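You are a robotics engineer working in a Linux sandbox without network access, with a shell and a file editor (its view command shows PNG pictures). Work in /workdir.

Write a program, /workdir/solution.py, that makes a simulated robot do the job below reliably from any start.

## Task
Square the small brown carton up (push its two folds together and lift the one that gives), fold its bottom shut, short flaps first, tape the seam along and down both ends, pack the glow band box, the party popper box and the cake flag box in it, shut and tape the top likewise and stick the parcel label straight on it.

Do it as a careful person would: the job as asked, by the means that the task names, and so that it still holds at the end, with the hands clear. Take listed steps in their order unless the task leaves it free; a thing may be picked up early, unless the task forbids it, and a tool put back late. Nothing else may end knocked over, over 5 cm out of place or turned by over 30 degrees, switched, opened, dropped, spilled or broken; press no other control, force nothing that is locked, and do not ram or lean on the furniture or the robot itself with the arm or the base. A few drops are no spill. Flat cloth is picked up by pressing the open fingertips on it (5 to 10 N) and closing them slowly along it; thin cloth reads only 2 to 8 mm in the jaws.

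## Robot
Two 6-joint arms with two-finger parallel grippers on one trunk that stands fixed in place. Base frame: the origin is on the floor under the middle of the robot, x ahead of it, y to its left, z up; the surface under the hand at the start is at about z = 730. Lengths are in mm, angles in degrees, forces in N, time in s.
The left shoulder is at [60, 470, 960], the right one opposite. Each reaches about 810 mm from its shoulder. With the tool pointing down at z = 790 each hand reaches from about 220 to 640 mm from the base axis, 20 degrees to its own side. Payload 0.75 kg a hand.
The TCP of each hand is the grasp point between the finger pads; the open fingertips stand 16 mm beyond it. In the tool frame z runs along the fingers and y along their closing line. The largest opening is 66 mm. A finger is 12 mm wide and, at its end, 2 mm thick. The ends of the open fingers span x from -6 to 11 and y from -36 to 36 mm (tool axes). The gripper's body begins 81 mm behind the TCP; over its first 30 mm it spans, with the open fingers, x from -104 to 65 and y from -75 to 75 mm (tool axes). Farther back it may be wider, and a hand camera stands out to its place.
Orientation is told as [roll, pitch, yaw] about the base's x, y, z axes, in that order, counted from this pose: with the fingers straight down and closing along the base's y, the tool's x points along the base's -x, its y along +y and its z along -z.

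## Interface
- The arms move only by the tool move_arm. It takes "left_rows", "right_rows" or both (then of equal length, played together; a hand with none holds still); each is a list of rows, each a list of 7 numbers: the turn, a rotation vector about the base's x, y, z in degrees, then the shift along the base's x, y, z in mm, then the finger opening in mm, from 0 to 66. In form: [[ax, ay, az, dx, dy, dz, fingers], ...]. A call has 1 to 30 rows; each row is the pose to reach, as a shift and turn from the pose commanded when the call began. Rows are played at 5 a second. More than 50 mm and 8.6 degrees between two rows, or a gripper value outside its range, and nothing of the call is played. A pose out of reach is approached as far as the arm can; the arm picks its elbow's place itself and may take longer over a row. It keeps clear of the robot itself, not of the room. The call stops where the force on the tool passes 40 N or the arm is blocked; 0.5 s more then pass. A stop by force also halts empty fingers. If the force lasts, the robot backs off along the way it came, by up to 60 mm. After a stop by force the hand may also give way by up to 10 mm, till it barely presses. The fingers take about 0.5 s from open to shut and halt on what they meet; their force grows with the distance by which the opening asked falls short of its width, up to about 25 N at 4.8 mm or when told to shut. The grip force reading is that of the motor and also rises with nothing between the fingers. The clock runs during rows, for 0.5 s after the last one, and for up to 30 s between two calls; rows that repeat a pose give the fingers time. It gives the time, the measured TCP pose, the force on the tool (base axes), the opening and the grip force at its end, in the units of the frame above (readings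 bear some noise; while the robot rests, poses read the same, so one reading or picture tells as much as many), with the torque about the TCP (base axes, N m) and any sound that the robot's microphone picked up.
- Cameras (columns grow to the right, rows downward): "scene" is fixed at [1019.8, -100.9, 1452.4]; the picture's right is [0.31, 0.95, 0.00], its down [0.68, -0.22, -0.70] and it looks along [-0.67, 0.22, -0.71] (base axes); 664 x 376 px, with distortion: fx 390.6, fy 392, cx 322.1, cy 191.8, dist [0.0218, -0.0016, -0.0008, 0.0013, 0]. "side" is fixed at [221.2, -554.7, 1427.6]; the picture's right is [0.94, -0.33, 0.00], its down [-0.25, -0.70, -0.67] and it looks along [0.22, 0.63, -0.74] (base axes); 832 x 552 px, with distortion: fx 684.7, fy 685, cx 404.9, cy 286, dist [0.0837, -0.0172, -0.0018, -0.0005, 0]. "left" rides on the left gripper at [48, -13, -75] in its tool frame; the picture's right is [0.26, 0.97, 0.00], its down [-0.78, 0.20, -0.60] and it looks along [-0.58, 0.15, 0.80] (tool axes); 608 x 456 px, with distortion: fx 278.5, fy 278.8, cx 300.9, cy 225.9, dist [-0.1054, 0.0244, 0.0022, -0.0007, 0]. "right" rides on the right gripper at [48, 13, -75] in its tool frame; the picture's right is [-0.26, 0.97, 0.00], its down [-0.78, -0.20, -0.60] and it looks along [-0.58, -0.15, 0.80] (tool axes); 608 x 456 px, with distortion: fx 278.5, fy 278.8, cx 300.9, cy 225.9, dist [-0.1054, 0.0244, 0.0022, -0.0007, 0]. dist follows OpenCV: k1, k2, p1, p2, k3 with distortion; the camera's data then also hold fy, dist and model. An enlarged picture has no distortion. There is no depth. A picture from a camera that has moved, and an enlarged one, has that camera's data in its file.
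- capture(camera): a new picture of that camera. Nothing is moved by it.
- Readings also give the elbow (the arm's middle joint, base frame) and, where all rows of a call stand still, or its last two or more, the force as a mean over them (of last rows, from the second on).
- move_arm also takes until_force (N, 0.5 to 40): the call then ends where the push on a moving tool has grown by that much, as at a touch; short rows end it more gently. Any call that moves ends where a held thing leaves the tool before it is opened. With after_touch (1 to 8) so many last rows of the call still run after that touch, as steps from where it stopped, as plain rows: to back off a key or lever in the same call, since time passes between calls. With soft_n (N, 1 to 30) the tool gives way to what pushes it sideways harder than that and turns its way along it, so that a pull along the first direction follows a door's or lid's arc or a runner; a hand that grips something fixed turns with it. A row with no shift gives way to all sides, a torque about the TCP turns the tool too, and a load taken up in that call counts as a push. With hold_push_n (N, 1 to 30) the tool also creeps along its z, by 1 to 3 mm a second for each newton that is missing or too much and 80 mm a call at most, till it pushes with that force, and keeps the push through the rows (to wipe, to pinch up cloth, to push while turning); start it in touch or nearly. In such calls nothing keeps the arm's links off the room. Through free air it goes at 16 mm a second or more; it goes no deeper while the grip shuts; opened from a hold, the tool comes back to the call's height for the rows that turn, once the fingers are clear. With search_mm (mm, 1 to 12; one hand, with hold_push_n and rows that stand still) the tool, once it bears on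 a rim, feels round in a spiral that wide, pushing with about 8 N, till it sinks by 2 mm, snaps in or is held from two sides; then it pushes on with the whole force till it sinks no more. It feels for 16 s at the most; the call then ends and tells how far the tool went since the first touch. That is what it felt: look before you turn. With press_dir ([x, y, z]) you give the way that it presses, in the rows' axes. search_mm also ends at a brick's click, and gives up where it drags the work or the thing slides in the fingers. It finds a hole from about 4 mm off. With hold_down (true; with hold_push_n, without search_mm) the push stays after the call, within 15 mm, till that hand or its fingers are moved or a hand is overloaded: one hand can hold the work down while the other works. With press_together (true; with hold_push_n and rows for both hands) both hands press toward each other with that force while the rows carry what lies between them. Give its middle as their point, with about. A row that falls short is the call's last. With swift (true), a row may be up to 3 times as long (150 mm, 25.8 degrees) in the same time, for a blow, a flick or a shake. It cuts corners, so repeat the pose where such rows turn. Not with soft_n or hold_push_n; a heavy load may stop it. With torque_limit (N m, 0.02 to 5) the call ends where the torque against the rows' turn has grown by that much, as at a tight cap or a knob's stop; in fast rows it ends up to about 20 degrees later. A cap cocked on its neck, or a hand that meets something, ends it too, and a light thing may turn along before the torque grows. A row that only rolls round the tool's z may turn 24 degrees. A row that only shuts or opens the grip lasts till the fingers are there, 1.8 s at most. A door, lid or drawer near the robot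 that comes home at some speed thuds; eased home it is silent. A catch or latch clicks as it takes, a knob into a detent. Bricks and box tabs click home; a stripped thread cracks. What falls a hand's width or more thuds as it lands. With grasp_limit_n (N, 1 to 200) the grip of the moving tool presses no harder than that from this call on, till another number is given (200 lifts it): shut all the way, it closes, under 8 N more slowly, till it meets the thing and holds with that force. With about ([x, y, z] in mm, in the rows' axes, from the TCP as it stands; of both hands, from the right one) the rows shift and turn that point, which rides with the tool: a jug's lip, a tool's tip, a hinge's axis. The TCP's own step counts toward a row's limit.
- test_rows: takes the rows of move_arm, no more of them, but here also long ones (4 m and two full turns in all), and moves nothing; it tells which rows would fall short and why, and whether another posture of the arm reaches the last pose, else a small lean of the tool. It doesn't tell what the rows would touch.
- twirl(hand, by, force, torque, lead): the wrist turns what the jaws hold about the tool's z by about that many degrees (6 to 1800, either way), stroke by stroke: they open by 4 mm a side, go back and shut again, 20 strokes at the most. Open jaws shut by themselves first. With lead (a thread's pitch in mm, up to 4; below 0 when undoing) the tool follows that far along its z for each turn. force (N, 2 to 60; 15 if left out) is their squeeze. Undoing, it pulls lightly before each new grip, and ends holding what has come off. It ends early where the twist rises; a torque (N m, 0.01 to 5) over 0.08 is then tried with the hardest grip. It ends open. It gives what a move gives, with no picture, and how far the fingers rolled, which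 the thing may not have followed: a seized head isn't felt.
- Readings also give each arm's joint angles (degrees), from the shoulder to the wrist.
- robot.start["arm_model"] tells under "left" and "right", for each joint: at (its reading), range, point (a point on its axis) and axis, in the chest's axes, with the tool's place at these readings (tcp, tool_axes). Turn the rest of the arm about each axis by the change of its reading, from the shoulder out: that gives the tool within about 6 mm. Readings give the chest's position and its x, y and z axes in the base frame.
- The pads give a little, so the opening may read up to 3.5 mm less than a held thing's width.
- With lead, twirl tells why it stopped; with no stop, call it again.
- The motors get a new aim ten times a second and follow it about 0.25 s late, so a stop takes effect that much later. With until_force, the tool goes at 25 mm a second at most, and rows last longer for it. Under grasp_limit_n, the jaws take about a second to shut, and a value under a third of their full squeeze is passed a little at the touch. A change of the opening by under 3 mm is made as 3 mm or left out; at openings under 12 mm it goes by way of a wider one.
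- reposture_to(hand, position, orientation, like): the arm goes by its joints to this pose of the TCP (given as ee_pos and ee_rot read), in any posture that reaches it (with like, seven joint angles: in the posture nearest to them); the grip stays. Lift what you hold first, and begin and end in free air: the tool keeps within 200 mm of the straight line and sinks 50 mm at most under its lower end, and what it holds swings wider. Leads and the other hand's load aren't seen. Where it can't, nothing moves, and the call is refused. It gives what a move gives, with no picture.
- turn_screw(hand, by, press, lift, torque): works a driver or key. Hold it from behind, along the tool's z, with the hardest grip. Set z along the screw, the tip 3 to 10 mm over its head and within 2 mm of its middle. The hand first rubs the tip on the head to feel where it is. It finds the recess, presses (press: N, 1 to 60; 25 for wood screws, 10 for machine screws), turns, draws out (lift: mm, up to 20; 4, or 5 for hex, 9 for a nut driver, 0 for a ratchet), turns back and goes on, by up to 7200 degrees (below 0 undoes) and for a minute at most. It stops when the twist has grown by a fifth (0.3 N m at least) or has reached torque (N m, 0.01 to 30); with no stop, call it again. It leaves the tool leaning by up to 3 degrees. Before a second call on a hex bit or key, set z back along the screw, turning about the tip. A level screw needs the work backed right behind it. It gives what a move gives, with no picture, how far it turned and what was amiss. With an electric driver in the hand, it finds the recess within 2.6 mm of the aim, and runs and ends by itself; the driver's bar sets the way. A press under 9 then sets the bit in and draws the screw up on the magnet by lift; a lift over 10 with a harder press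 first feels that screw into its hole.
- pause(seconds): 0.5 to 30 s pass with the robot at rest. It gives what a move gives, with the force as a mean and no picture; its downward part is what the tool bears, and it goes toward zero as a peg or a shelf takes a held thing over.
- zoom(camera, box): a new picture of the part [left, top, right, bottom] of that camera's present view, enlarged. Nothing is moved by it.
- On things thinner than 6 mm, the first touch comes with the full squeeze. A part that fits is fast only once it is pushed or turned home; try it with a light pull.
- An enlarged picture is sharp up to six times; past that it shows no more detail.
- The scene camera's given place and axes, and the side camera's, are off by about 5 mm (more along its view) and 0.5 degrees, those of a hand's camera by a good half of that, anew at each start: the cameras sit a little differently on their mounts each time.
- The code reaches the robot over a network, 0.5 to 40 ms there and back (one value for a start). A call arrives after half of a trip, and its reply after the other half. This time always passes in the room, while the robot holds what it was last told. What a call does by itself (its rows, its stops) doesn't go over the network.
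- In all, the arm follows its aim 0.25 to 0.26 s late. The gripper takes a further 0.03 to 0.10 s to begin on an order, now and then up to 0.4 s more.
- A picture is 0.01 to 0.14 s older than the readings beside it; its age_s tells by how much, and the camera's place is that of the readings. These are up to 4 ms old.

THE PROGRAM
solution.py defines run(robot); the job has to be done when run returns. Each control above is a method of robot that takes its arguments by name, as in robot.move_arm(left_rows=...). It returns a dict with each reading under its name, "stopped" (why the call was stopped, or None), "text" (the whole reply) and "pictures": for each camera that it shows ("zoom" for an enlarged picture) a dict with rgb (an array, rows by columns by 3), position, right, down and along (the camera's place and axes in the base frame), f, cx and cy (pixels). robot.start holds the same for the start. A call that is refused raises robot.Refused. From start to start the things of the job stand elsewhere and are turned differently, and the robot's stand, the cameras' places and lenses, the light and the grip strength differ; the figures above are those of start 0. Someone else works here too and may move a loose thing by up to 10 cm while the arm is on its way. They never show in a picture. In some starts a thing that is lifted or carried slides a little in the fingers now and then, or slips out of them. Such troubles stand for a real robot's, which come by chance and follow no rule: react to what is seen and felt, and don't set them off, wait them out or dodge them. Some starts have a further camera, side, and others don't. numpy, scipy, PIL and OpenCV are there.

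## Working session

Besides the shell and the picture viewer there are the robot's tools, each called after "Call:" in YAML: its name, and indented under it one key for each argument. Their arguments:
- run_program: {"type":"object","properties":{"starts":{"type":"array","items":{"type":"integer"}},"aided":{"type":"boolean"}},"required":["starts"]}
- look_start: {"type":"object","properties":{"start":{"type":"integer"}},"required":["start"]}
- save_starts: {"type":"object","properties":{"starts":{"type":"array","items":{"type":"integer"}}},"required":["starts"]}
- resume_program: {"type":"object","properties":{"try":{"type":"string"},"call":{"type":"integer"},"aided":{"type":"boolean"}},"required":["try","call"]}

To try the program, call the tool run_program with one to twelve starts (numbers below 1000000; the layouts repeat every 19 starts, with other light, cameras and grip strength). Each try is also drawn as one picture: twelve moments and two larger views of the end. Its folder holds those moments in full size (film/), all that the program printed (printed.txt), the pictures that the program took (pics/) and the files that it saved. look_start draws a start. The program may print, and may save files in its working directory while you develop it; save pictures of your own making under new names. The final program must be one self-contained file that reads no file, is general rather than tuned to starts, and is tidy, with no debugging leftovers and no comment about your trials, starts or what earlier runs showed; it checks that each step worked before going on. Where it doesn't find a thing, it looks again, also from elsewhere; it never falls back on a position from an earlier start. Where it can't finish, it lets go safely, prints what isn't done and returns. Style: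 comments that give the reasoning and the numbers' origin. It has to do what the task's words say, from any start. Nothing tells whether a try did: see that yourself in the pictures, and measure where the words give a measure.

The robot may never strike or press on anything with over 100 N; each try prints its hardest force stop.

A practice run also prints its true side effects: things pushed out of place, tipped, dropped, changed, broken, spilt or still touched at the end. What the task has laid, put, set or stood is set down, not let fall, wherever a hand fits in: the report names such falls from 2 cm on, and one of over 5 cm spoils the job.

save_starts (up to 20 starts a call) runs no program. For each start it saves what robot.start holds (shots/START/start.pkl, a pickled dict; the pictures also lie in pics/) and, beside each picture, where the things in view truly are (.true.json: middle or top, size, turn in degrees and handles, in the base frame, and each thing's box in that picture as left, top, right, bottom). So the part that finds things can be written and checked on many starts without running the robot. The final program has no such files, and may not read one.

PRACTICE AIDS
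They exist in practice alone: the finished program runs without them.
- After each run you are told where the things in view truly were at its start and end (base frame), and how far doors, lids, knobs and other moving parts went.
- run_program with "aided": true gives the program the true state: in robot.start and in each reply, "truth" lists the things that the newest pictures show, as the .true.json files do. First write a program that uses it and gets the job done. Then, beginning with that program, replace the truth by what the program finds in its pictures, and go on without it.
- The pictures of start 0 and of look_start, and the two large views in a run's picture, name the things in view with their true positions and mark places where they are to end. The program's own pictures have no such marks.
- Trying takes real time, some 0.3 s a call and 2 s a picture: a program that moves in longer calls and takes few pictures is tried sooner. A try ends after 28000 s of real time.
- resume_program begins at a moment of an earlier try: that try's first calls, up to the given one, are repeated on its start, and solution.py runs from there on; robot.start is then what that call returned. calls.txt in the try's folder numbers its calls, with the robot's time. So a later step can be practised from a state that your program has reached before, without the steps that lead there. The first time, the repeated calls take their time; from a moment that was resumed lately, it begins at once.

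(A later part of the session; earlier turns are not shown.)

```bash
cd /workdir; cat w/job.py
```

```text
# ---------------------------------------------------------------- looking

TOUR = [(-11, -25, 115, 22, 78, -130), (-12, -13, 135, 91, 60, -125), (-13, -9, 126, 76, 57, -33),
        (30, 10, 110, 35, 55, -45), (32, 23, 64, 12, 81, -111), (5, 5, 100, 0, 72, 0), (48, 0, 95, -12, 62, -20),
        (74, -8, 100, -33, 72, -4), (68, -15, 130, -89, 41, 41), (47, 24, 59, -10, 83, 91),
        (75, -12, 119, -42, 83, 116), (43, 39, 64, -22, 106, 98), (40, 15, 100, -5, 50, 60)]


class Watcher(Traveller):
    """Arms that look at things with their hand cameras."""

    def __init__(self, robot):
        super().__init__(robot)
        self.rig, self.things, self.carton = None, {}, None

    def picture(self, h):
        view = View(h, self.robot.capture(camera=h)['pictures'][h], {k: self.reading(k) for k in HANDS})
        return self.without_other_arm(self.rig.place(view)) if self.rig else view

    def without_other_arm(self, view):
        h = OTHER[view.name]
        q = view.readings[h] + self.offset[h]
        view.hide(arm_balls(h, q, self.width(h)))
        view.hide(np.c_[np.linspace(shoulder(h), links(h, q)[0], 9), np.full(9, 45)])
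        return view

    def calibrate(self):
        self.room['unseen'] = [Block((500, 0, TABLE + 50), np.eye(3), (1000, 2000, 100))]
        views = []
        for q in TOUR:
            self.travel(dict.fromkeys(HANDS, vec(*q)), dict.fromkeys(HANDS, 66))
            if not views:
                for h in HANDS:
                    self.jump(h, self.aim[h] + 1)
            views += [self.picture(h) for h in HANDS]
        self.rig = Rig(views[:2])
        if min(self.rig.fit(views).values()) < 300:
            raise Trouble('the hand cameras could not be calibrated')
        for h in HANDS:
            self.correct(h, self.rig.error[h][:6])
        self.travel(dict.fromkeys(HANDS, vec(30, 10, 100, 20, 55, -45)))
        self.gauge()
        views = [self.without_other_arm(view) for view in views]
        for x, y, slope in ((400, 340, 21), (320, 200, 25), (500, 250, 35), (400, 340, 40), (None, 0, 0)):
            things = find_things(views)
            if len(things) == len(COLOURS):
                break
            if x is None:
                raise Trouble('not found: ' + ', '.join(name for name in COLOURS if name not in things))
            views += self.watch({h: self.station(h, vec(x, s * y, TABLE), 440, 180 - s * 40, slope) for h, s in SIDE.items()})
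        for name, thing in things.items():
            self.note(name, thing)
        self.room['other things'] = strangers(views, things)
        del self.room['unseen']

    def note(self, name, thing):
        self.things[name] = thing
        self.room[name] = thing.blocks()
        if name == 'carton':
            self.carton = thing

    def station(self, h, target, distance, bearing, slope):
        """A pose whose camera sees the target clear of the fingers, from that bearing and that far off the
        vertical. What is out of reach is looked at from nearer to the robot."""
        for nearer in range(0, 200, 20):
            for turned in (0, 15, -15, 30, -30):
                offset = distance * (sin(slope) * heading(bearing + turned) + cos(slope) * Z) - nearer * unit(vec(1, 0, .3))
                bearing_, slope_ = atan2(offset[1], offset[0]), np.degrees(np.arccos(offset[2] / norm(offset)))
                R = lean(bearing_ + 180, slope_ - 21) if slope > 30 else \
                    turn(np.cross(Z, unit(offset)) * 57.3 - np.cross(Z, heading(bearing + turned)) * 21) @ lean(bearing + turned + 180, 0)
                stop = (target + offset - R @ self.rig.mount[h][0], R, 66)
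                q = solve(h, *stop[:2])
                if comfort(h, q) > 12 and q[4] > 15 and self.ease([{h: stop}], without=()) > 25:
                    return stop
        raise Trouble(f'the {h} hand finds no place to look from')

    def watch(self, stations):
        self.approach(stations)
        self.play([{h: (self.aim[h], 66, np.zeros(6)) for h in stations}])
        return [self.picture(h) for h in stations]

    def see_carton(self, hands=HANDS, steep=False, **expected):
        guess, views = self.carton.but(**expected), []
        self.note('carton', guess)
        target = vec(*guess.place, guess.c[2] + 10)
        for bearing, slope in [(20, 31)] * steep + [(25, 48), (-25, 48), (0, 35)]:
            views += self.watch({h: self.station(h, target, 420, 90 * SIDE[h] + bearing, slope) for h in hands})
            carton = fit_carton(views, guess) if len(views) > 1 else None
            if carton:
                self.note('carton', carton)
                return views
        raise Trouble('the carton is not to be seen as it should be')

    def see(self, name, h, bearing):
        guess, views = self.things[name], []
        for distance, turned, slope in ((300, 0, 21), (380, 40, 30), (380, -40, 30)):
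            views += self.watch({h: self.station(h, guess.centre, distance, bearing + turned, slope)})
            thing = fit_thing(name, views, guess, [self.things[board] for board in BOARDS])
            if thing:
                self.note(name, thing)
                return thing
        raise Trouble(f'the {name} is not to be seen')

    def still_there(self, name, h):
        return stays(name, self.picture(h), self.things[name])


# ---------------------------------------------------------------- the job

# Where the carton stands for folding, taping and packing: both hands reach all round it there.
SPOT = vec(350, 0, 0)


def drag_stop(carton, height):
    """Open fingertips of both hands over the flat carton, which is 9 and 13 mm high there."""
    c = vec(*carton.place, TABLE + height)
    return {'left': (*tip(c + 135 * carton.u + 9 * Z, lean(carton.az + 180, 0)), 50),
            'right': (*tip(c - 115 * carton.u + 13 * Z, lean(carton.az, 0)), 50)}


class Squaring:
    """The hands' poses while the carton is pushed open from its present shear and slides to the right."""

    CORNER = (-5, 0, 16)

    def __init__(self, carton, slide):
        self.carton, self.slide, self.felt = carton, slide, {h: np.zeros(3) for h in HANDS}

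    def fold(self, shear):
        """The left fold, which stays on the table."""
        carton = self.carton
        gone = np.diff(np.interp([carton.shear, shear], [15, 75], [0, self.slide]))[0]
        return vec(*carton.place, TABLE) + (110 + 75 * cos(carton.shear) - gone) * carton.u

    def notch(self, shear):
        return self.fold(shear) - (220 + 150 * cos(shear)) * self.carton.u + 150 * sin(shear) * Z

    def left(self, shear, gap=-2., up=1., force=0., down=0.):
        u, tilt = self.carton.u, np.interp(shear, [45, 100], [20, 60])
        place = self.fold(shear) + (gap + 3.5 * sin(shear)) * u + (12 * sin(tilt) + up) * Z + self.felt['left']
        push = -force * cos(min(shear, 45)) * u - down * Z
        return {'left': (*tip(place, lean(self.carton.az + 180, tilt), self.CORNER), 50, push)}

    def right(self, shear, gap=-2., up=1., force=0., slant=None):
        u, slant = self.carton.u, min(shear, 45) if slant is None else slant
        place = self.notch(shear) - gap * u + up * Z + self.felt['right']
        R = lean(self.carton.az, np.interp(shear, [104, 140], [22, 4]))
        return {'right': (*tip(place, R, self.CORNER), 50, force * (cos(slant) * u - sin(slant) * Z))}

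    def both(self, shear, gap=-2., up=1., force=0.):
        return {**self.left(shear, gap, up, force), **self.right(shear, gap, up, force)}

    def result(self):
        return self.carton.but(place=self.fold(90) - 110 * self.carton.u, shear=90.)


def clamp_stop(c, az, rolled, hold, gap, force=0., up=0.):
    """Flat fingertips against both ends of the carton, which has been rolled away from the robot by that angle."""
    M, stop = Rz(az - 90) @ Ry(rolled), {}
    for h, s in SIDE.items():
        place = c + M @ vec(hold[0], s * (113.7 + gap), hold[1]) + up * Z
        stop[h] = (*tip(place, M @ Ry(-45) @ lean(-90 * s, 80), (-4, 0, 16)), 50, -s * force * heading(az))
    return stop


def flap_hand(h, az, tilt, folded, far=False):
    """A hand that leans in over an end of the carton, turned with a long flap: the way out across that flap,
    the tool's axes, and the side of the finger that is outside."""
    out = heading(az - 90) * (1 if far else -1)
    R = turn(np.cross(out, Z) * folded) @ lean(az + 90 + 90 * SIDE[h], tilt)
    return out, R, np.sign(R[:, 1] @ out)


def hold_stop(carton, up=0., force=0., tilt=20.):
    """The left hand's open fingertips on both long flaps, one on each side of the seam."""
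    return {'left': (*tip(carton.c + 80 * carton.u + (52 + up) * Z, lean(carton.az + 180, tilt), (7, 0, 16)), 66, -force * Z)}


def gun_grasp(gun, raised=0.):
    """The upright tool on the gun's handle, which has been raised by that angle about the gun's nose."""
    nose = gun.centre + gun.R @ vec(150, -18, -29)
    return nose + gun.R @ Ry(raised) @ vec(-206, 0, 24), gun.R @ DOWN @ Rz(180)


def reachable_gun(gun):
    """The gun, turned about its grip by as little as keeps the last joint off its stop during the lift.
    Jaws that close askew by that much turn the gun with them."""
    for twist in (0, 3, -3, 6, -6, 9, -9, 12, -12):
        grip = gun_grasp(gun)[0]
        turned = Gun(grip + Rz(twist) @ (gun.centre - grip), Rz(twist) @ gun.R)
        way = [solve('right', *gun_grasp(turned, raised)) for raised in (0, 40, 70)]
        if min(margin(q) for q in way) > 5.5 and way[0][5] * way[-1][5] > 0:
            return turned
    raise Trouble('the tape gun is out of reach')


def gun_stop(held, roller, az, slope, force=(0, 0, 0)):
    """The tool pose that puts the gun's roller at a place, bound for az, with the handle raised by slope."""
    ahead = heading(az)
    x, y = -cos(slope) * ahead - sin(slope) * Z, cos(slope) * Z - sin(slope) * ahead
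    R = np.column_stack([x, y, np.cross(x, y)]) @ held.R.T
    p = roller - R @ held.at(Gun.ROLLER)
    return {'right': (p, R, 0, wrench(vec(*force), roller - p) + wrench(3.5 * Z, R @ held.at(Gun.WEIGHT)))}


def label_stop(edge, az, grasp, along=0., up=0., opening=34, pitch=25., back=0.):
    """The left fingertips by the label's free edge; the label runs toward az. grasp holds the hand's heading
    from that direction and its roll. The pads pitch about the label's cross axis only, as its edge can't twist."""
    R = turn(heading(az + 90) * pitch) @ lean(az + grasp[0], 90, grasp[1])
    return {'left': (*tip(edge + along * heading(az) + up * Z - back * heading(az + grasp[0]), R), opening)}


def dab_stop(place, up, force=0.):
    return {'right': (*tip(place + up * Z, lean(90, 20), (7, 0, 16)), 0, -force * Z)}


class Packer(Watcher):
    PEEL = ((15, 6), (15, 16), (12, 35), (5, 60), (-10, 90), (-20, 120))
    LAY = ((27, 90), (27, 60), (27, 45), (22, 35), (17, 22), (15, 10), (14, 4))
    # For each box: the hand, its place in the carton (along u and v), the tool's tilt toward the robot and
    # toward the hand's own side, and how far its middle lies ahead of the TCP.
    PACKING = {'glow band box': ('right', 0, 44, 20, 10, 0), 'party popper box': ('left', 53, -23, -10, 4, -28),
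               'cake flag box': ('left', -60, -23, -10, 20, 30)}

    def __init__(self, robot):
        super().__init__(robot)
        self.gun_home = self.held_gun = None

    def steps(self):
        return [('looking round', self.calibrate), ('squaring the carton', self.square),
                ('standing it bottom up', self.stand_up),
                ('folding the short bottom flaps', self.fold_short), ('shutting the bottom', self.shut),
                ('taping the bottom', self.tape_half), ('turning it round', self.turn_round),
                ('taping the rest of the bottom', self.tape_half), ('turning it over', self.turn_over),
                ('spreading the top flaps', self.spread),
                *((f'packing the {name}', lambda name=name: self.pack(name)) for name in BOXES),
                ('folding the short top flaps', self.fold_short), ('shutting the top', self.shut),
                ('taping the top', self.tape_half), ('turning it round', self.turn_round),
                ('taping the rest of the top', self.tape_half), ('sticking the label on', self.label)]

    # ------------------------------------------------------------ squaring

    def squaring_room(self, plan):
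        carton, done = plan.carton, plan.result()
        way = [plan.both(carton.shear, 7)] + [plan.both(a) for a in (20, 45, 60, 75, 90) if a > carton.shear]
        rim = np.array(lattice((-127, 0, 127), (-185, -90, 90, 185), [0], 0), float)
        sheet = gaps(moved(rim, vec(*carton.place, TABLE + 4), Rz(carton.az - 90)), self.blocks('table', 'carton')).min()
        return min(self.ease(way + [plan.right(135), plan.left(90, 12, 8), plan.left(90, 20, 40)]), sheet if carton.shear < 15 else 99,
                   self.ease([clamp_stop(done.c, done.az, 0, (-12, 35), 15)], HANDS) + 4)

    def best_squaring(self, cartons):
        def merit(plan):
            far = norm(plan.carton.place - self.carton.place) + abs(plan.carton.az - self.carton.az)
            askew = norm(plan.result().place - (370, -10)) + 3 * abs(plan.carton.az - 88) + plan.slide
            return min(self.squaring_room(plan), 20) - far / 100 - askew / 25
        return max((Squaring(carton, slide) for carton in cartons for slide in (100, 120, 140)), key=merit)

    def drag(self, goal):
        start = self.carton
        between = [start.but(place=start.place + k * (goal.place - start.place), az=start.az + k * (goal.az - start.az))
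                   for k in (.25, .5, .75, 1)]
        self.approach(drag_stop(start, 40))
        self.move([drag_stop(start, 12), drag_stop(start, -6)], step=10)
        pressed = {h: self.error(h) for h in HANDS}
        self.move([drag_stop(carton, -6) for carton in between], step=10)
        behind = {h: (self.error(h) - pressed[h]) * (X + Y) for h in HANDS}
        self.move([{h: (self.goal(h)[0] - behind[h],) for h in HANDS}, drag_stop(goal, 4), drag_stop(goal, 50)], step=12)
        self.see_carton(place=goal.place, az=goal.az)

    def square(self):
        self.see_carton()
        for attempt in range(8):
            if self.carton.shear < 15:
                goal = self.best_squaring(self.carton.but(place=(x, y), az=az) for x in range(300, 461, 32)
                                          for y in range(-20, 61, 20) for az in range(60, 121, 12))
                for size in (1, .5):
                    near = itertools.product((0, -16 * size, 16 * size), (0, -10 * size, 10 * size), (0, -6 * size, 6 * size))
                    goal = self.best_squaring(goal.carton.but(place=goal.carton.place + (x, y), az=goal.carton.az + az)
                                              for x, y, az in near)
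                for _ in range(3):
                    if self.squaring_room(self.best_squaring([self.carton])) > min(12, self.squaring_room(goal) - 3):
                        break
< truncated lines 285-434 >
..., outer * opening / 2, 0))
            return {h: (*tip(place, R, contact), opening, push)}

        def both(*where, **how):
            return {**edge('left', *where, **how), **edge('right', *where, **how)}

        def withdraw(h):
            (p, R), opening = self.goal(h), self.grip[h]
            self.move([{h: (p + 5 * Z, R, opening + 12, 0 * Z)}, {h: (p + 8 * Z - 65 * R[:, 2], R, opening + 16)}], step=10)
            self.shift(h, 60 * Z)

        def near(angle, force=0., up=0.):
            across, R, _ = flap_hand('right', carton.az, 22, (angle - 90) * .6)
            normal = across * cos(angle) + Z * sin(angle)
            place = carton.c - 35 * carton.u + across * (76.7 - 52 * sin(angle)) + Z * (50.3 + 52 * cos(angle) + up)
            return {'right': (*tip(place + 1.75 * normal, R, (7, 0, 16)), 0, -force * unit(normal + Z))}

        def far(angle, force=0., out=0., up=0.):
            across, R, outer = flap_hand('left', carton.az, 35, 0, far=True)
            normal, reach = across * cos(angle) + Z * sin(angle), np.interp(angle, [0, 90], [55, 43])
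            place = carton.c + 80 * carton.u + across * (76.7 - reach * sin(angle)) + Z * (50.3 + reach * cos(angle) + up)
            return {'left': (*tip(place + (1.75 + out) * normal, R, (7, outer * 33, 16)), 66, -force * normal)}

        carton = self.carton
        self.approach(both(54, 46, 50))
        self.move([both(54, 46, 3), both(74, 44)], step=15)
        self.settle(*HANDS)
        self.move([both(74, 10, force=3), both(74, 0, force=7), both(74, 0, force=13)], step=6)
        self.move([both(74, force=13, folded=a, flap_force=np.interp(a, [0, 40], [1, 3]), over=np.interp(a, [0, 40, 62], [0, 5, 10]))
                   for a in (10, 20, 30, 40, 50, 56, 62)], step=6, twist=4)
        withdraw('right')
        self.see_carton(['right'], upper=(88, carton.upper[1], 86, 60))
        carton = self.carton
        self.approach(near(55, up=50))
        self.move([near(55, up=10)], step=25)
        self.move([near(60, 3), near(72, 7)], step=5)
        withdraw('left')
        self.move([near(80, 10), near(90, 20)], step=5)
        self.note('carton', carton.but(upper=(90, carton.upper[1], 90, 90)))
        self.approach(far(-10, 0, 20, 50))
        self.move([far(-10, 0, 15)], step=25)
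        self.move([far(a, np.interp(a, [0, 40, 90], [1, 6, 14])) for a in range(0, 91, 10)], step=6)
        self.move([hold_stop(carton, 0, 20, 35), near(90), near(90, up=20)], step=8)
        self.shift('right', 70 * Z - 70 * carton.u)
        self.move([hold_stop(carton, 0, 20)])
        self.see_carton(['right'], upper=(90, 90, 90, 90))

    # ------------------------------------------------------------ tape

    def wind(self, tool_down_to):
        """Turn the wrist with the gun hanging under the upright tool, where its weight keeps it on its stop."""
        q = solve('right', vec(370, -400, 1030), DOWN)
        for roll in (self.aim['right'][5], tool_down_to):
            self.travel({'right': np.r_[q[:5], roll]})

    def take_gun(self):
        h = 'right'
        for attempt in range(5):
            before = self.things['tape gun']
            gun = self.see('tape gun', h, before.yaw)
            if self.gun_home is None or attempt == 0 and norm(gun.centre - before.centre) > 35:
                self.gun_home = gun
            gun = reachable_gun(gun)
            p, R = gun_grasp(gun)
            self.approach({h: (p + 70 * Z, R, 66)})
            if not self.still_there('tape gun', h):
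                continue
            self.move([{h: (p + 35 * Z, R, 50)}, {h: (p,)}], step=12)
            self.settle(h)
            self.move([{h: (p, R, 0)}] * 3, grasp_limit_n=200)
            if 17 < self.width(h) < 27:
                self.held_gun = Gun.held(48.5, 49, 41)
                self.load[h], self.room['tape gun'] = self.held_gun.balls(), []
                try:
                    self.move([{h: (gun_grasp(gun, a)[0] + 10 * Z,)} for a in (10, 20, 30, 40, 55, 70)], step=12)
                    self.shift(h, 50 * Z - 40 * unit((p - shoulder(h)) * (X + Y)))
                    if self.width(h) > 17:
                        return
                except Dropped:
                    pass
                self.load[h] = None
                self.note('tape gun', gun)
            self.move([{h: (None, None, 50)}] * 3)
            self.shift(h, 70 * Z)
        raise Trouble('the tape gun can not be picked up')

    def put_gun(self):
        h, gun = 'right', reachable_gun(self.gun_home)
        p, R = gun_grasp(gun, 55)
        self.wind(solve(h, p, R)[5])
        self.approach({h: (p + 60 * Z, R, 0)})
        self.move([{h: (p + 25 * Z,)}] + [{h: (gun_grasp(gun, a)[0],)} for a in range(50, -1, -10)], step=11)
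        self.settle(h)
        self.move([{h: (None, None, 50)}] * 3)
        self.load[h] = None
        self.shift(h, 90 * Z)
        self.note('tape gun', gun)

    def tape_half(self):
        if not self.push['left'].any():
            self.approach(hold_stop(self.carton, 40))
            self.move([hold_stop(self.carton, 12), hold_stop(self.carton, 0, 5), hold_stop(self.carton, 0, 20)], step=6)
        self.take_gun()
        for _ in range(3):
            if self.strip():
                break
        self.put_gun()
        self.go('left', self.goal('left')[0] + 3 * Z, push=0 * Z, step=6)
        self.shift('left', 60 * Z)
        self.see_carton()

    def strip(self):
        h, carton, u = 'right', self.carton, self.carton.u
        top, edge = carton.c + 64.5 * Z, carton.c + 52.5 * Z - 113.5 * u

        def at(roller, slope, force=0 * Z, az=carton.az):
            return gun_stop(self.held_gun, roller, az + 180, slope, force)

        ready = at(top - 90 * u + 30 * Z, 15)
        if self.aim[h][5] < 60:
            self.wind(solve(h, *ready[h][:2])[5])
        self.approach(ready)
        self.move([ready])
        self.held_gun = fit_held_gun([self.picture(k) for k in HANDS], self.pose(h), self.held_gun) or self.held_gun
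        self.move([at(top + 15 * u + 20 * Z, 15)], step=25)
        self.settle(h)
        self.heard = []
        self.move([at(top + 15 * u, 15), at(top + 15 * u - 22 * Z, 15, -7 * Z)], step=4)
        self.move([at(top - 104 * u - 22 * Z, 15, -7 * Z)], step=6)
        stuck = self.heard.count('rip') >= 2 and 'snap' not in self.heard
        self.move([at(top - 112 * u - 10 * Z, 15, -6 * Z), at(edge - 25 * u + 5 * Z, 12), at(edge - 25 * u - 14 * Z, 5)], step=4, twist=3)
        wall = edge - 12 * u
        for _ in range(5):
            self.move([at(wall - 14 * Z, 5, 8 * u)], step=3)
            p, R = self.pose(h)
            off = (p + R @ self.held_gun.at(Gun.ROLLER) - wall) @ u
            wall = wall + off * u
            if abs(off) < 1.5:
                break
        self.move([at(wall - 56 * Z, 5, 8 * u)], step=4)
        away = min(carton.az, 84)
        self.move([at(wall - 20 * u - 56 * Z, 5), at(wall - 110 * u - 20 * Z, 10, az=away)], step=8)
        self.shift(h, 40 * u + 90 * Z)
        return stuck

    # ------------------------------------------------------------ packing

    def spread(self):
        carton = self.carton

        def at(out, z):
            return {h: (*tip(carton.c + s * out * carton.v + z * Z, lean(carton.az + 90 + 90 * s, 30), (2, 0, 16)), 0)
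                    for h, s in SIDE.items()}

        self.approach(at(58, 155))
        self.move([at(60, 100)], step=15)
        self.move([at(75, 100), at(100, 98), at(100, 98), at(100, 98)], step=6)
        self.move([at(60, 100), at(60, 155)], step=15)
        self.see_carton(upper=(0, -8, 0, -8))

    def pack(self, name):
        h, along, across, tilt, pitch, ahead = self.PACKING[name]
        (length, width, height), carton = BOXES[name], self.carton
        inside = turn(-tilt * carton.u) @ lean(carton.az + 90 + 90 * SIDE[h], pitch)
        roll = solve(h, carton.c + along * carton.u + 100 * Z, inside)[5]

        def facing(box):
            options = [(solve(h, box.centre + 20 * Z, lean(az, pitch)), az) for az in (box.yaw, box.yaw + 180)]
            return min(options, key=lambda o: 999 if comfort(h, o[0]) < 0 else abs(o[0][5] - roll))[1]

        for _ in range(5):
            box = self.see(name, h, facing(self.things[name]) + 180)
            R = lean(facing(box), pitch)
            p = box.centre + (height / 2 - 1) * Z - ahead * heading(facing(box))
            middle = (box.centre - p) @ R
            self.approach({h: (p + 50 * Z, R, 66)})
            if not self.still_there(name, h):
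                continue
            self.go(h, p + 28 * Z, g=min(66, width + 20))
            self.settle(h)
            self.go(h, p, step=8)
            self.go(h, g=0, grasp_limit_n=12)
            self.go(h)
            if abs(self.width(h) - width) < 6:
                self.load[h] = moved(np.array(lattice(np.linspace(-1, 1, 7) * (length / 2 - 20), [0], [0], 27), float),
                                     middle, R.T @ box.R)
                self.room[name] = []
                try:
                    self.go(h, p + 170 * Z, step=20)
                    if self.width(h) > width - 8:
                        break
                except Dropped:
                    pass
                self.load[h] = None
                self.note(name, box)
            self.move([{h: (None, None, 66)}] * 3)
            self.shift(h, 60 * Z)
        else:
            raise Trouble(f'the {name} can not be picked up')

        floor = TABLE + 9 + width / 2 * abs(sin(tilt)) + height / 2 * cos(tilt)
        clear = np.clip(along, length / 2 - 95, 95 - length / 2)

        def at(shift, up, opening=0):
            return {h: (*tip(vec(*carton.place, floor + up) + shift * carton.u + across * carton.v, inside, middle), opening)}

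        self.approach(at(clear, 185))
        self.picture(OTHER[h])
        self.move([at(clear, 55)], step=15)
        self.move([at(along, 50), at(along, 0)], step=8)
        self.move([at(along, 0, width + 8)] * 3)
        self.load[h] = None
        self.move([at(along, 25, width + 8), at(clear, 35, width + 8), at(clear, 185, width + 8)], step=12, grasp_limit_n=200)
        self.see_carton(steep=True)

    # ------------------------------------------------------------ label

    def label_places(self, carton):
        """The free edge's place and the label's direction for a label lengthwise on either long flap."""
        for side in (1, -1):
            for az in (carton.az + 180, carton.az):
                for shift in (0, 15):
                    yield carton.c + 52.5 * Z + side * 35 * carton.v - (57 + shift) * heading(az), az

    def laying_room(self, carton, edge, az, grasp, flipped):
        way = [label_stop(edge, az, grasp, along, up, 0, 18) for along, up in (self.LAY[0], self.LAY[-1])]
        way.append(label_stop(edge, az, grasp, 14, 8, 10, 18, back=35))
        if any(q is None or q[4] < 14 for q in (solve('left', *stop['left'][:2]) for stop in way)):
            return -99
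        dabs = [{**way[1], **dab_stop(edge + reach * heading(az), 0)} for reach in (62, 97)]
        return min(self.ease(way + dabs, flipped, ('carton',)), self.ease(way, flipped, blocks=carton.blocks(), fingers=False) + 10)

    def laying(self, carton, grasp):
        """The room, the wrist's side, the free edge's place and the label's direction for the best way to lay it."""
        options = [(min(15, self.laying_room(carton, *place, grasp, flipped)), flipped, *place)
                   for place in self.label_places(carton) for flipped in (['left'], [])]
        return max(options, key=lambda option: option[0])

    def label_plan(self, label):
        edge, plans = label.at((-57, 0, 0)), []
        cartons = [self.carton] + [self.carton.but(place=(x, 10), az=az) for x in (380, 410) for az in (50, 70, 90, 110)]
        for grasp in itertools.product((0, 15, -15, 30, -30, 45, -45, 60, -60, 70, -70), (90, -90)):
            way = [label_stop(edge, label.yaw, grasp, -20, up) for up in (60, 6)]
            way += [label_stop(edge, label.yaw, grasp, *stop) for stop in self.PEEL]
            room, flipped = max((min(self.ease(way, flipped, ('label feeder',)), 15), flipped) for flipped in (['left'], []))
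            if room > 3 and min(solve('left', *stop['left'][:2])[4] for stop in way) > 14:
                for carton in cartons:
                    cost = abs(grasp[0]) / 15 + (carton is not self.carton) * (3 + abs(carton.az - self.carton.az) / 30)
                    plans.append((min(room, self.laying(carton, grasp)[0]) - cost, grasp, flipped, carton))
                if max(plan[0] for plan in plans) > 8:
                    break
        if not plans:
            raise Trouble('the label is out of reach')
        return max(plans, key=lambda plan: plan[0])[1:]

    def label(self):
        h = 'left'
        label = self.things['label feeder']
        label = self.see('label feeder', h, 90).label()
        grasp, flipped, carton = self.label_plan(label)
        if carton is not self.carton:
            self.shove(carton.place, carton.az - self.carton.az)
        edge = label.at((-57, 0, 0))
        self.approach(label_stop(edge, label.yaw, grasp, -20, 60), flipped)
        self.move([label_stop(edge, label.yaw, grasp, -20, 6), label_stop(edge, label.yaw, grasp, -10, 6)], step=10)
        self.settle(h)
        self.picture(h)
        self.move([label_stop(edge, label.yaw, grasp, *self.PEEL[0])], step=6)
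        self.move([label_stop(edge, label.yaw, grasp, *self.PEEL[0], 0)] * 4)
        self.move([label_stop(edge, label.yaw, grasp, *stop, 0) for stop in self.PEEL], step=6)
        p, R = self.goal(h)
        droop = [p + (reach + 10) * heading(label.yaw) - reach * .65 * Z + side * heading(label.yaw + 90)
                 for reach in (30, 60, 90) for side in (-20, 20)]
        self.load[h] = np.c_[(np.array(droop) - p) @ R, np.full(6, 22)]
        self.picture(h)

        _, flipped, edge, az = self.laying(self.carton, grasp)
        ahead = heading(az)

        def at(along, up, opening=0, back=0.):
            return label_stop(edge, az, grasp, along, up, opening, 18, back)

        def dab(reach):
            self.move([dab_stop(edge + reach * ahead, up, force) for up, force in ((12, 0), (0, 3), (0, 8), (12, 0))], step=6)

        self.approach(at(*self.LAY[0]), flipped)
        self.move([at(*self.LAY[1])], step=10)
        self.settle(h)
        self.picture(h)
        self.watch({'right': self.station('right', edge + 57 * ahead, 300, -90, 35)})
        self.move([at(*stop) for stop in self.LAY[2:]], step=4)
        self.approach(dab_stop(edge + 97 * ahead, 50))
        dab(97)
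        dab(62)
        self.move([at(14, 8, 10)] * 3 + [at(14, 8, 10, 35)], step=4)
        self.load[h] = None
        self.move([at(14, 50, 10, 90)], step=15)
        dab(17)
        self.move([dab_stop(edge + 17 * ahead, 70)])
        self.see_carton(steep=True)


def run(robot):
    packer = Packer(robot)
    for name, step in packer.steps():
        step()
```

```bash
cd /workdir; sed -n 283,437p w/job.py
```

```text
                    if self.squaring_room(self.best_squaring([self.carton])) > min(12, self.squaring_room(goal) - 3):
                        break
                    self.drag(goal.carton)
            self.push_open(self.best_squaring([self.carton]), (3.1, 2.2, 3.8, 1.4)[attempt % 4])
            if self.carton.shear > 78:
                return
        raise Trouble('the carton does not stay open')

    def pinch_folds(self, plan, height):
        u = plan.carton.u
        self.move([plan.both(2, 7, 14), {**plan.left(2, 7, -3.5), **plan.right(2, 7, -4.2)}], step=8)
        plan.felt = {h: (self.error(h)[2] - 3.5) * Z + (9 + self.error('left') @ u) * u for h in HANDS}
        asked = height - 1.5
        for _ in range(5):
            self.move([{**plan.left(2, up=-1, down=4), **plan.right(2, gap, asked)} for gap in (10, -5)], step=3)
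            plan.felt['right'] += (3 + self.error('right') @ u) * u
            self.move([{**plan.left(2, -2, -1, 9, 6), **plan.right(2, -2, asked, 15)}], step=3)
            miss = asked + self.error('right')[2] - height
            if abs(miss) < 1.2:
                break
            asked -= np.clip(.7 * miss, -1.5, 1.5)
        self.move([{**plan.left(a, -2, -1, force, 6), **plan.right(a, -2, asked, 20)} for a, force in ((4, 12), (10, 14))], step=4)

    def push_open(self, plan, height):
        start, u = plan.carton.shear, plan.carton.u
        self.approach(plan.both(start, 7, 40))
        if start < 15:
            self.pinch_folds(plan, height)
        else:
            self.move([plan.both(start, 12, 4), plan.both(start, 7), plan.both(start, force=3), plan.both(start, force=8)], step=4)
        at = max(start, 10)
        for angles in ((15, 20), (25, 30, 35, 40, 45), (50, 55, 60, 65, 70), (75, 80, 85, 90)):
            if at < 50 and (self.error('right') - self.error('left')) @ u > 7:
                self.move([plan.both(at, 4, 10), plan.both(at, 7, 60)], step=15)
                self.see_carton()
                return
            way = [plan.both(a, force=np.interp(a, [15, 45, 75], [20, 12, 8])) for a in angles if a > at]
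            if way:
                self.move(way, step=4 if angles[0] < 20 else 8)
                at = angles[-1]
        self.move([plan.right(95, force=10, slant=60), plan.right(104, force=19, slant=85)], step=8)
        self.move([plan.left(90, 12, 8), plan.left(90, 54, 175)], step=20)
        self.move([plan.right(a, force=force, slant=90) for a, force in ((108, 18), (112, 15), (118, 12), (126, 10), (135, 9))], step=5)
        self.move([plan.right(a, force=force, slant=90) for a, force in ((130, 7), (120, 6), (110, 5), (100, 3), (92, 1))]
                  + [plan.right(85, up=16), plan.right(80, up=60)], step=8)
        self.see_carton(place=plan.result().place, shear=88.)

    # ------------------------------------------------------------ turning the carton

    def roll(self, goal, hold, height):
        """Lift the carton between flat fingertips and roll it a quarter turn away from the robot."""
        start = self.carton

        def at(k, z, gap=0., force=14., up=0.):
            place = start.place + k * (goal.place - start.place)
            return clamp_stop(vec(*place, z), start.az + k * (goal.az - start.az), 90 * k, hold, gap, force, up)

        low, end = start.c[2], goal.c[2]
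        self.approach(at(0, low, 25, 0, 60), flipped=HANDS)
        self.move([at(0, low, 15, 0)])
        self.settle(*HANDS)
        self.move([at(0, low)], step=4)
        self.move([at(k, height) for k in np.linspace(0, 1, 15)] + [at(1, end + 15)], step=20)
        self.move([at(1, end - 1), at(1, end - 1, 0, 0), at(1, end, 15, 0)], step=4)
        self.move([at(1, end, 35, 0, 30), at(1, end, 45, 0, 110)])
        self.carton = goal
        self.see_carton()

    def stand_up(self):
        self.roll(Carton(SPOT - 15 * X, 81.), (-12, 35), 915)

    def turn_over(self):
        self.roll(Carton((470, 10), 90., lying=True, lower=90.), (-48, 12), 895)
        start, goal = self.carton, Carton(SPOT + 10 * X, 85., lower=90.)

        def at(k, opening, lift=0., back=0., up=0.):
            M = Rz(start.az + k * (goal.az - start.az) - 90) @ Ry(90 * k)
            c = vec(*(start.place + k * (goal.place - start.place)), TABLE + lift + 78.5 * cos(90 * k) + 52 * sin(90 * k))
            R = M @ lean(0, 59)
            return {h: (c + M @ vec(-110, s * 111.7, 20) - back * R[:, 2] + up * Z, R, opening) for h, s in SIDE.items()}

        self.approach(at(0, 40, back=55, up=30))
        self.move([at(0, 40, back=50), at(0, 40)], step=12)
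        self.settle(*HANDS)
        self.move([at(0, 0), at(0, 0), at(0, 0)], grasp_limit_n=200)
        self.move([at(k, 0, 18) for k in np.linspace(0, 1, 13)], step=15)
        self.move([at(1, 0, -1)], step=5)
        self.move([at(1, 40, -1)] * 3 + [at(1, 40, up=50)], step=15)
        self.carton = goal
        self.see_carton()

    def shove(self, place, by):
        """Slide and turn the shut carton between the pads of two fingers. Both hands reach it only
        while the line between them lies within 45 degrees of the robot's y."""
        def at(c, line, out, force=0., up=0.):
            stop = {}
            for h, s in SIDE.items():
                side, pad = s * heading(line), (1, s * 33, 16)
                R = tool(-sin(33) * side - cos(33) * Z, heading(line))
                stop[h] = (*tip(c + out * side + (32 + up) * Z, R, pad), 66, wrench(-force * side, R @ pad))
            return stop

        for _ in range(6):
            start = self.carton
            quarters = int(np.ceil(((42 if by >= 0 else 48) - start.az) / 90))
            line, half = start.az + 90 * quarters, (113.5, 78.5)[quarters % 2]
            part, end = np.clip(by, min(0, 45 - line), max(0, 135 - line)), vec(*place[:2], start.c[2])
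            self.approach(at(start.c, line, half + 15, 0, 40))
            self.move([at(start.c, line, half + 12)], step=20)
            self.move([at(start.c, line, half, 7)], step=6)
            self.move([at(start.c + k * (end - start.c), line + k * part, half, 7) for k in np.linspace(0, 1, 10)], step=20, twist=5)
            self.move([at(end, line + part, half), at(end, line + part, half + 10), at(end, line + part, half + 8, 0, 40)], step=12)
            self.see_carton(place=end, az=start.az + part)
            by -= self.carton.az - start.az
            if abs(by) < 5 and norm(self.carton.place - place[:2]) < 20:
                self.note('carton', self.carton.but(az=self.carton.az % 180))
                return
        raise Trouble('the carton does not turn')

    def turn_round(self):
        self.shove(SPOT, 264 - self.carton.az)

    # ------------------------------------------------------------ flaps

    def fold_short(self):
        carton, u = self.carton, self.carton.u
        deepest = 130 if carton.lower else 135

        def at(angle, reach, tilt, out=0., up=0.):
            stop = {}
            for h, s in SIDE.items():
                place = carton.c + s * u * (111.7 + out - reach * sin(angle) + 1.75 * cos(angle)) \
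                    + Z * (46.2 + up + reach * cos(angle) + 1.75 * sin(angle))
                stop[h] = (*tip(place, tool(-s * sin(tilt) * u - cos(tilt) * Z, u), (0, -s * 35, 16)), 66)
            return stop

        self.approach(at(0, 55, 15, 25, 50))
        self.move([at(0, 55, 15, 15)])
        self.settle(*HANDS)
        self.move([at(a, np.interp(a, [0, 60], [55, 38]), np.interp(a, [60, 135], [15, 22]))
                   for a in [*range(0, 121, 15), deepest]] + [at(deepest, 38, 22)] * 5, step=8)
        self.move([at(a, 38, 20) for a in (120, 100, 80, 60)] + [at(30, 70, 15, 20, 60)], step=15)
        self.see_carton(upper=(62, carton.upper[1], 62, carton.upper[3]))

    def shut(self):
        def edge(h, inward, up=0., out=0., force=0., folded=0., flap_force=0., over=None):
            across, R, outer = flap_hand(h, carton.az, 56, folded)
            normal, hinge = across * cos(folded) + Z * sin(folded), carton.c + 50.3 * Z + 76.7 * across
            place = hinge + SIDE[h] * (110 + out) * carton.u + (up - 1) * Z - inward * across
            opening = 66 if over is None else min(66, (hinge - place) @ normal - 10.25 - over)
            contact = vec(15.2, -outer * (opening / 2 + 12), -17)
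            push = wrench(-force * Z, R @ contact) + wrench(-flap_force * normal, R @ vec(0, outer * opening / 2, 0))
            return {h: (*tip(place, R, contact), opening, push)}

        def both(*where, **how):
```

```bash
cd /workdir; cat w/core.py
```

```text
import copy
import functools
import itertools
import re
import numpy as np, cv2
from scipy.spatial.transform import Rotation
from scipy.optimize import least_squares
from scipy import sparse
from scipy.spatial.distance import cdist
from scipy.sparse.csgraph import connected_components

HANDS = ('left', 'right')
SIDE = {'left': 1, 'right': -1}
OTHER = {'left': 'right', 'right': 'left'}
X, Y, Z = np.eye(3)
DOWN = np.diag([-1., 1, -1])
TABLE = 730.


class Trouble(Exception):
    """A step did not work."""


class Stopped(Trouble):
    """The robot ended a move early."""


class Dropped(Trouble):
    """What a hand carried has left it."""


def turn(vector):
    return Rotation.from_rotvec(np.asarray(vector, float), degrees=True).as_matrix()


def rotvec(R):
    return Rotation.from_matrix(R).as_rotvec(degrees=True)


def Rx(a):
    c, s = cos(a), sin(a)
    return np.array([[1, 0, 0], [0, c, -s], [0, s, c]])


def Ry(a):
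    c, s = cos(a), sin(a)
    return np.array([[c, 0, s], [0, 1, 0], [-s, 0, c]])


def Rz(a):
    c, s = cos(a), sin(a)
    return np.array([[c, -s, 0], [s, c, 0], [0, 0, 1]])


def cos(a):
    return np.cos(np.radians(a))


def sin(a):
    return np.sin(np.radians(a))


def atan2(y, x):
    return np.degrees(np.arctan2(y, x))


def wrap(a, period=360.):
    return (a + period / 2) % period - period / 2


def norm(v):
    return float(np.linalg.norm(v))


def unit(v):
    return np.asarray(v, float) / norm(v)


def vec(*values):
    return np.array(values, float)


def heading(az):
    return vec(cos(az), sin(az), 0)


def lean(az, tilt, roll=0.):
    return Rz(az) @ Ry(-tilt) @ DOWN @ Rz(roll)


def tip(place, R, at=(0, 0, 16)):
    """The TCP pose that brings the point `at` of the tool to a place."""
    return place - R @ vec(*at), R


def tool(z, y):
    z = unit(z)
    y = unit(y - z * (z @ y))
    return np.column_stack([np.cross(y, z), y, z])


SIGN = {'left': -1, 'right': 1}
LIMITS = np.array([[-175, 175], [-104, 70], [2, 178], [-175, 175], [-105, 126], [-175, 175]], float)
STIFFNESS = np.array([3.6, 7., 5.5, 1.3, 2., .25])
UPPER, KINK, FORE, HAND = np.hypot(60, 300), atan2(60, 300), 300., 199.7


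def shoulder(h):
    return vec(60, -470 * SIGN[h], 960)


def links(h, q):
    s = SIGN[h]
    upper = Rz(s * q[0]) @ Ry(q[1])
    fore = upper @ Ry(q[2])
    elbow = shoulder(h) + upper @ vec(60, 0, 300)
    wrist = elbow + FORE * fore[:, 2]
    R = fore @ Rz(s * q[3]) @ Ry(q[4]) @ Rz(s * q[5])
    return elbow, wrist, wrist + HAND * R[:, 2], R


def forward(h, q):
    return links(h, q)[2:]


def inverse(h, p, R, near=None):
    s = SIGN[h]
    w = p - HAND * R[:, 2] - shoulder(h)
    c = (w @ w - UPPER ** 2 - FORE ** 2) / (2 * UPPER * FORE)
    if abs(c) > 1:
        return None
    bend, waist = np.degrees(np.arccos(c)), atan2(w[1], w[0])
    rise = atan2(np.hypot(w[0], w[1]), w[2]) - atan2(FORE * sin(bend), UPPER + FORE * c)
    M = (Rz(waist) @ Ry(rise + bend)).T @ R
    q = vec(s * waist, rise - KINK, bend + KINK, s * atan2(M[1, 2], M[0, 2]),
            np.degrees(np.arccos(np.clip(M[2, 2], -1, 1))), s * atan2(M[2, 1], -M[2, 0]))
    if near is None:
        return q
    return min((near + wrap(o - near) for o in (q, flip(q))), key=lambda o: np.abs(o - near).sum())


def flip(q):
    """The same tool pose with the wrist bent the other way."""
    return wrap(q * vec(1, 1, 1, 1, -1, 1) + vec(0, 0, 0, 180, 0, 180))


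def solve(h, p, R, flipped=False):
    q = inverse(h, p, R)
    return flip(q) if flipped and q is not None else q


def wrench(force, at=(0, 0, 0)):
    return np.r_[force, np.cross(at, force) / 1000]


def give(h, q, push):
    if not np.any(push):
        return np.zeros(6)
    p, R = forward(h, q)
    moved = [forward(h, q + step) for step in np.eye(6) * .01]
    levers = np.array([np.r_[(p1 - p) / 1000, np.radians(rotvec(R1 @ R.T))] for p1, R1 in moved]) / np.radians(.01)
    return levers @ push / STIFFNESS


def margin(q):
    return -180. if q is None else float(min((q - LIMITS[:, 0]).min(), (LIMITS[:, 1] - q).min()))


class Arms:
    def __init__(self, robot):
        self.robot, self.last = robot, robot.start
        self.offset = {h: np.zeros(6) for h in HANDS}
        self.friction = {h: np.ones(6) for h in HANDS}
        self.sag = {h: np.zeros(6) for h in HANDS}
        self.grip = {h: self.last[h + '_width'] for h in HANDS}
        self.load = dict.fromkeys(HANDS)
        self.aim, self.push, self.sent, self.sense, self.trim = {}, {}, {}, {}, {}
        self.heard = []
        for h in HANDS:
            self.adopt(h)

    def call(self, name, **arguments):
        try:
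            self.last = getattr(self.robot, name)(**arguments)
        except self.robot.Refused as refusal:
            raise Trouble(f'the robot refused a move: {refusal}')
        self.heard += ' '.join(re.findall(r'heard: (.*)', self.last['text'])).replace(',', ' ').split()
        return self.last['stopped']

    def reading(self, h):
        coarse = np.delete(np.array(self.last[h + '_joint angles'], float), 2)
        R = Rotation.from_euler('xyz', self.last[h + '_ee_rot'], degrees=True).as_matrix() @ DOWN
        fine = inverse(h, np.array(self.last[h + '_ee_pos'], float), R, coarse)
        return coarse if fine is None or np.abs(fine - coarse).max() > .5 else fine

    def joints(self, h):
        return self.reading(h) + self.offset[h]

    def pose(self, h):
        return forward(h, self.joints(h))

    def goal(self, h):
        return forward(h, self.aim[h])

    def error(self, h):
        return self.pose(h)[0] - self.goal(h)[0]

    def width(self, h):
        return self.last[h + '_width']

    def adopt(self, h):
        self.aim[h], self.sent[h] = self.joints(h), self.reading(h)
        self.sense[h], self.trim[h], self.push[h] = np.zeros(6), np.zeros(6), np.zeros(6)

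    def correct(self, h, offset):
        self.aim[h], self.offset[h] = self.aim[h] + offset - self.offset[h], offset

    def lag(self, h, q, sense):
        out = np.hypot(*(links(h, q)[1] - shoulder(h))[:2])
        middle = vec(0, .11 + .0023 * out, .385, 0, .075, 0) + self.sag[h]
        band = vec(.205, .62 + .00077 * out, .505, .3, .295, .3) * self.friction[h]
        return middle - sense * band + self.trim[h]

    def gauge(self):
        home, lags, model = dict(self.aim), [], []
        for side in (1, -1):
            self.play([{h: (home[h] + side * t, self.grip[h], np.zeros(6)) for h in HANDS}
                       for t in (-1, -.5, 0, .5, 1, 1.3, 1.5, 1.5)])
            lags.append({h: self.reading(h) - self.sent[h] for h in HANDS})
            model.append({h: self.lag(h, self.aim[h], side) for h in HANDS})
        for h in HANDS:
            self.friction[h] *= np.clip((lags[1][h] - lags[0][h]) / (model[1][h] - model[0][h]), .4, 2)
            self.sag[h] += np.clip((lags[0][h] + lags[1][h] - model[0][h] - model[1][h]) / 2, -.4, .4)

    def jump(self, h, q):
        sense, self.trim[h] = np.sign(q - self.aim[h]), np.zeros(6)
        sent = q - self.offset[h] - self.lag(h, q, sense)
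        p, R = forward(h, sent)
        stopped = self.call('reposture_to', hand=h, position=p.tolist(), like=np.insert(sent, 2, 0).tolist(),
                            orientation=Rotation.from_matrix(R @ DOWN).as_euler('xyz', degrees=True).tolist())
        self.aim[h], self.sent[h], self.sense[h] = q, sent, sense
        if stopped or np.abs(self.joints(h) - q).max() > 6:
            self.adopt(h)
            raise Stopped(f'the {h} arm did not take its posture')

    def plan(self, way, step, twist):
        hands = [h for h in HANDS if any(h in stop for stop in way)]
        now = {h: (*self.goal(h), self.grip[h], self.push[h]) for h in hands}
        q, rows = dict(self.aim), []
        for stop in way:
            to = {h: [a if b is None else b for a, b in zip(now[h], (*stop.get(h, ()), *[None] * 4))] for h in hands}
            for h in hands:
                to[h][3] = to[h][3] if len(to[h][3]) == 6 else wrench(to[h][3])
            spin = {h: rotvec(to[h][1] @ now[h][1].T) for h in hands}
            count = int(max(max(norm(to[h][0] - now[h][0]) / step, norm(spin[h]) / twist,
                                norm(to[h][3] - now[h][3]) / 4) for h in hands) - 1e-6) + 1
            for t in np.arange(1, count + 1) / count:
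                for h in hands:
                    p = now[h][0] + t * (to[h][0] - now[h][0])
                    q[h] = inverse(h, p, turn(t * spin[h]) @ now[h][1], q[h])
                    if q[h] is None or margin(q[h] - self.offset[h]) < 1:
                        raise Trouble(f'the {h} arm does not reach {np.round(p)}')
                rows.append({h: (q[h], *(now[h][k] + t * (to[h][k] - now[h][k]) for k in (2, 3))) for h in hands})
            now = to
        return rows

    def play(self, rows, **options):
        hands = list(rows[0])
        sent, sense, steps = dict(self.sent), dict(self.sense), []
        wish = {h: self.aim[h] + give(h, self.aim[h], self.push[h]) for h in hands}
        for row in rows:
            before = dict(sent)
            for h, (q, _, push) in row.items():
                q = q + give(h, q, push)
                sense[h] = np.clip(sense[h] + (q - wish[h]) / .05, -1, 1)
                wish[h], sent[h] = q, q - self.offset[h] - self.lag(h, q, sense[h])
            ends = [(forward(h, before[h]), forward(h, sent[h])) for h in hands]
            parts = int(max(max(norm(b[0] - a[0]) / 48, norm(rotvec(b[1] @ a[1].T)) / 8.3) for a, b in ends)) + 1
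            for t in np.arange(1, parts + 1) / parts:
                steps.append({h: (before[h] + t * (sent[h] - before[h]), sense[h], *row[h]) for h in hands})
        held = {h: (self.sent[h], self.sense[h], self.aim[h], self.grip[h], self.push[h]) for h in HANDS}
        for _ in range(len(steps) // 30 + 6):
            batch, arguments = steps[:30], {}
            for h in batch[0]:
                p0, R0 = forward(h, self.sent[h])
                poses = [(*forward(h, s[h][0]), s[h][3]) for s in batch]
                arguments[h + '_rows'] = [np.r_[rotvec(R @ R0.T), p - p0, np.clip(g, 0, 66)].tolist() for p, R, g in poses]
            stopped = self.call('move_arm', **arguments, **options)
            if stopped:
                for h in HANDS:
                    self.adopt(h)
                if 'left the tool' not in stopped:
                    raise Stopped(stopped)
                if any(self.load[h] is not None and self.width(h) < 8 for h in HANDS):
                    raise Dropped(stopped)
                row = re.search(r'row (\d+)', stopped)
                steps = [{**held, **s} for s in steps[min(int(row.group(1)) if row else 1, len(steps)) - 1:]]
                continue
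            for h in batch[0]:
                self.sent[h], self.sense[h], self.aim[h], self.grip[h], self.push[h] = batch[-1][h]
            steps = steps[30:]
            if not steps:
                return
        raise Stopped('the move was ended again and again')

    def move(self, way, step=40., twist=7., **options):
        self.play(self.plan(way, step, twist), **options)

    def go(self, h, p=None, R=None, g=None, push=None, **options):
        self.move([{h: (p, R, g, push)}], **options)

    def shift(self, h, by, **options):
        self.go(h, self.goal(h)[0] + by, **options)

    def settle(self, *hands, within=.7, tries=2):
        for _ in range(tries):
            back, there = {}, {}
            for h in hands:
                if within < norm(self.error(h)) < 8:
                    miss = self.aim[h] - self.joints(h)
                    side = np.where(self.sense[h] < 0, -1., 1.)
                    again = (miss * side < -.03) | (np.abs(self.sense[h]) < 1)
                    self.trim[h] = self.trim[h] - np.clip(miss, -.6, .6)
                    back[h] = (self.aim[h] - .4 * side * again, self.grip[h], self.push[h])
                    there[h] = (self.aim[h], self.grip[h], self.push[h])
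            if back:
                self.play([back, back, there])
```

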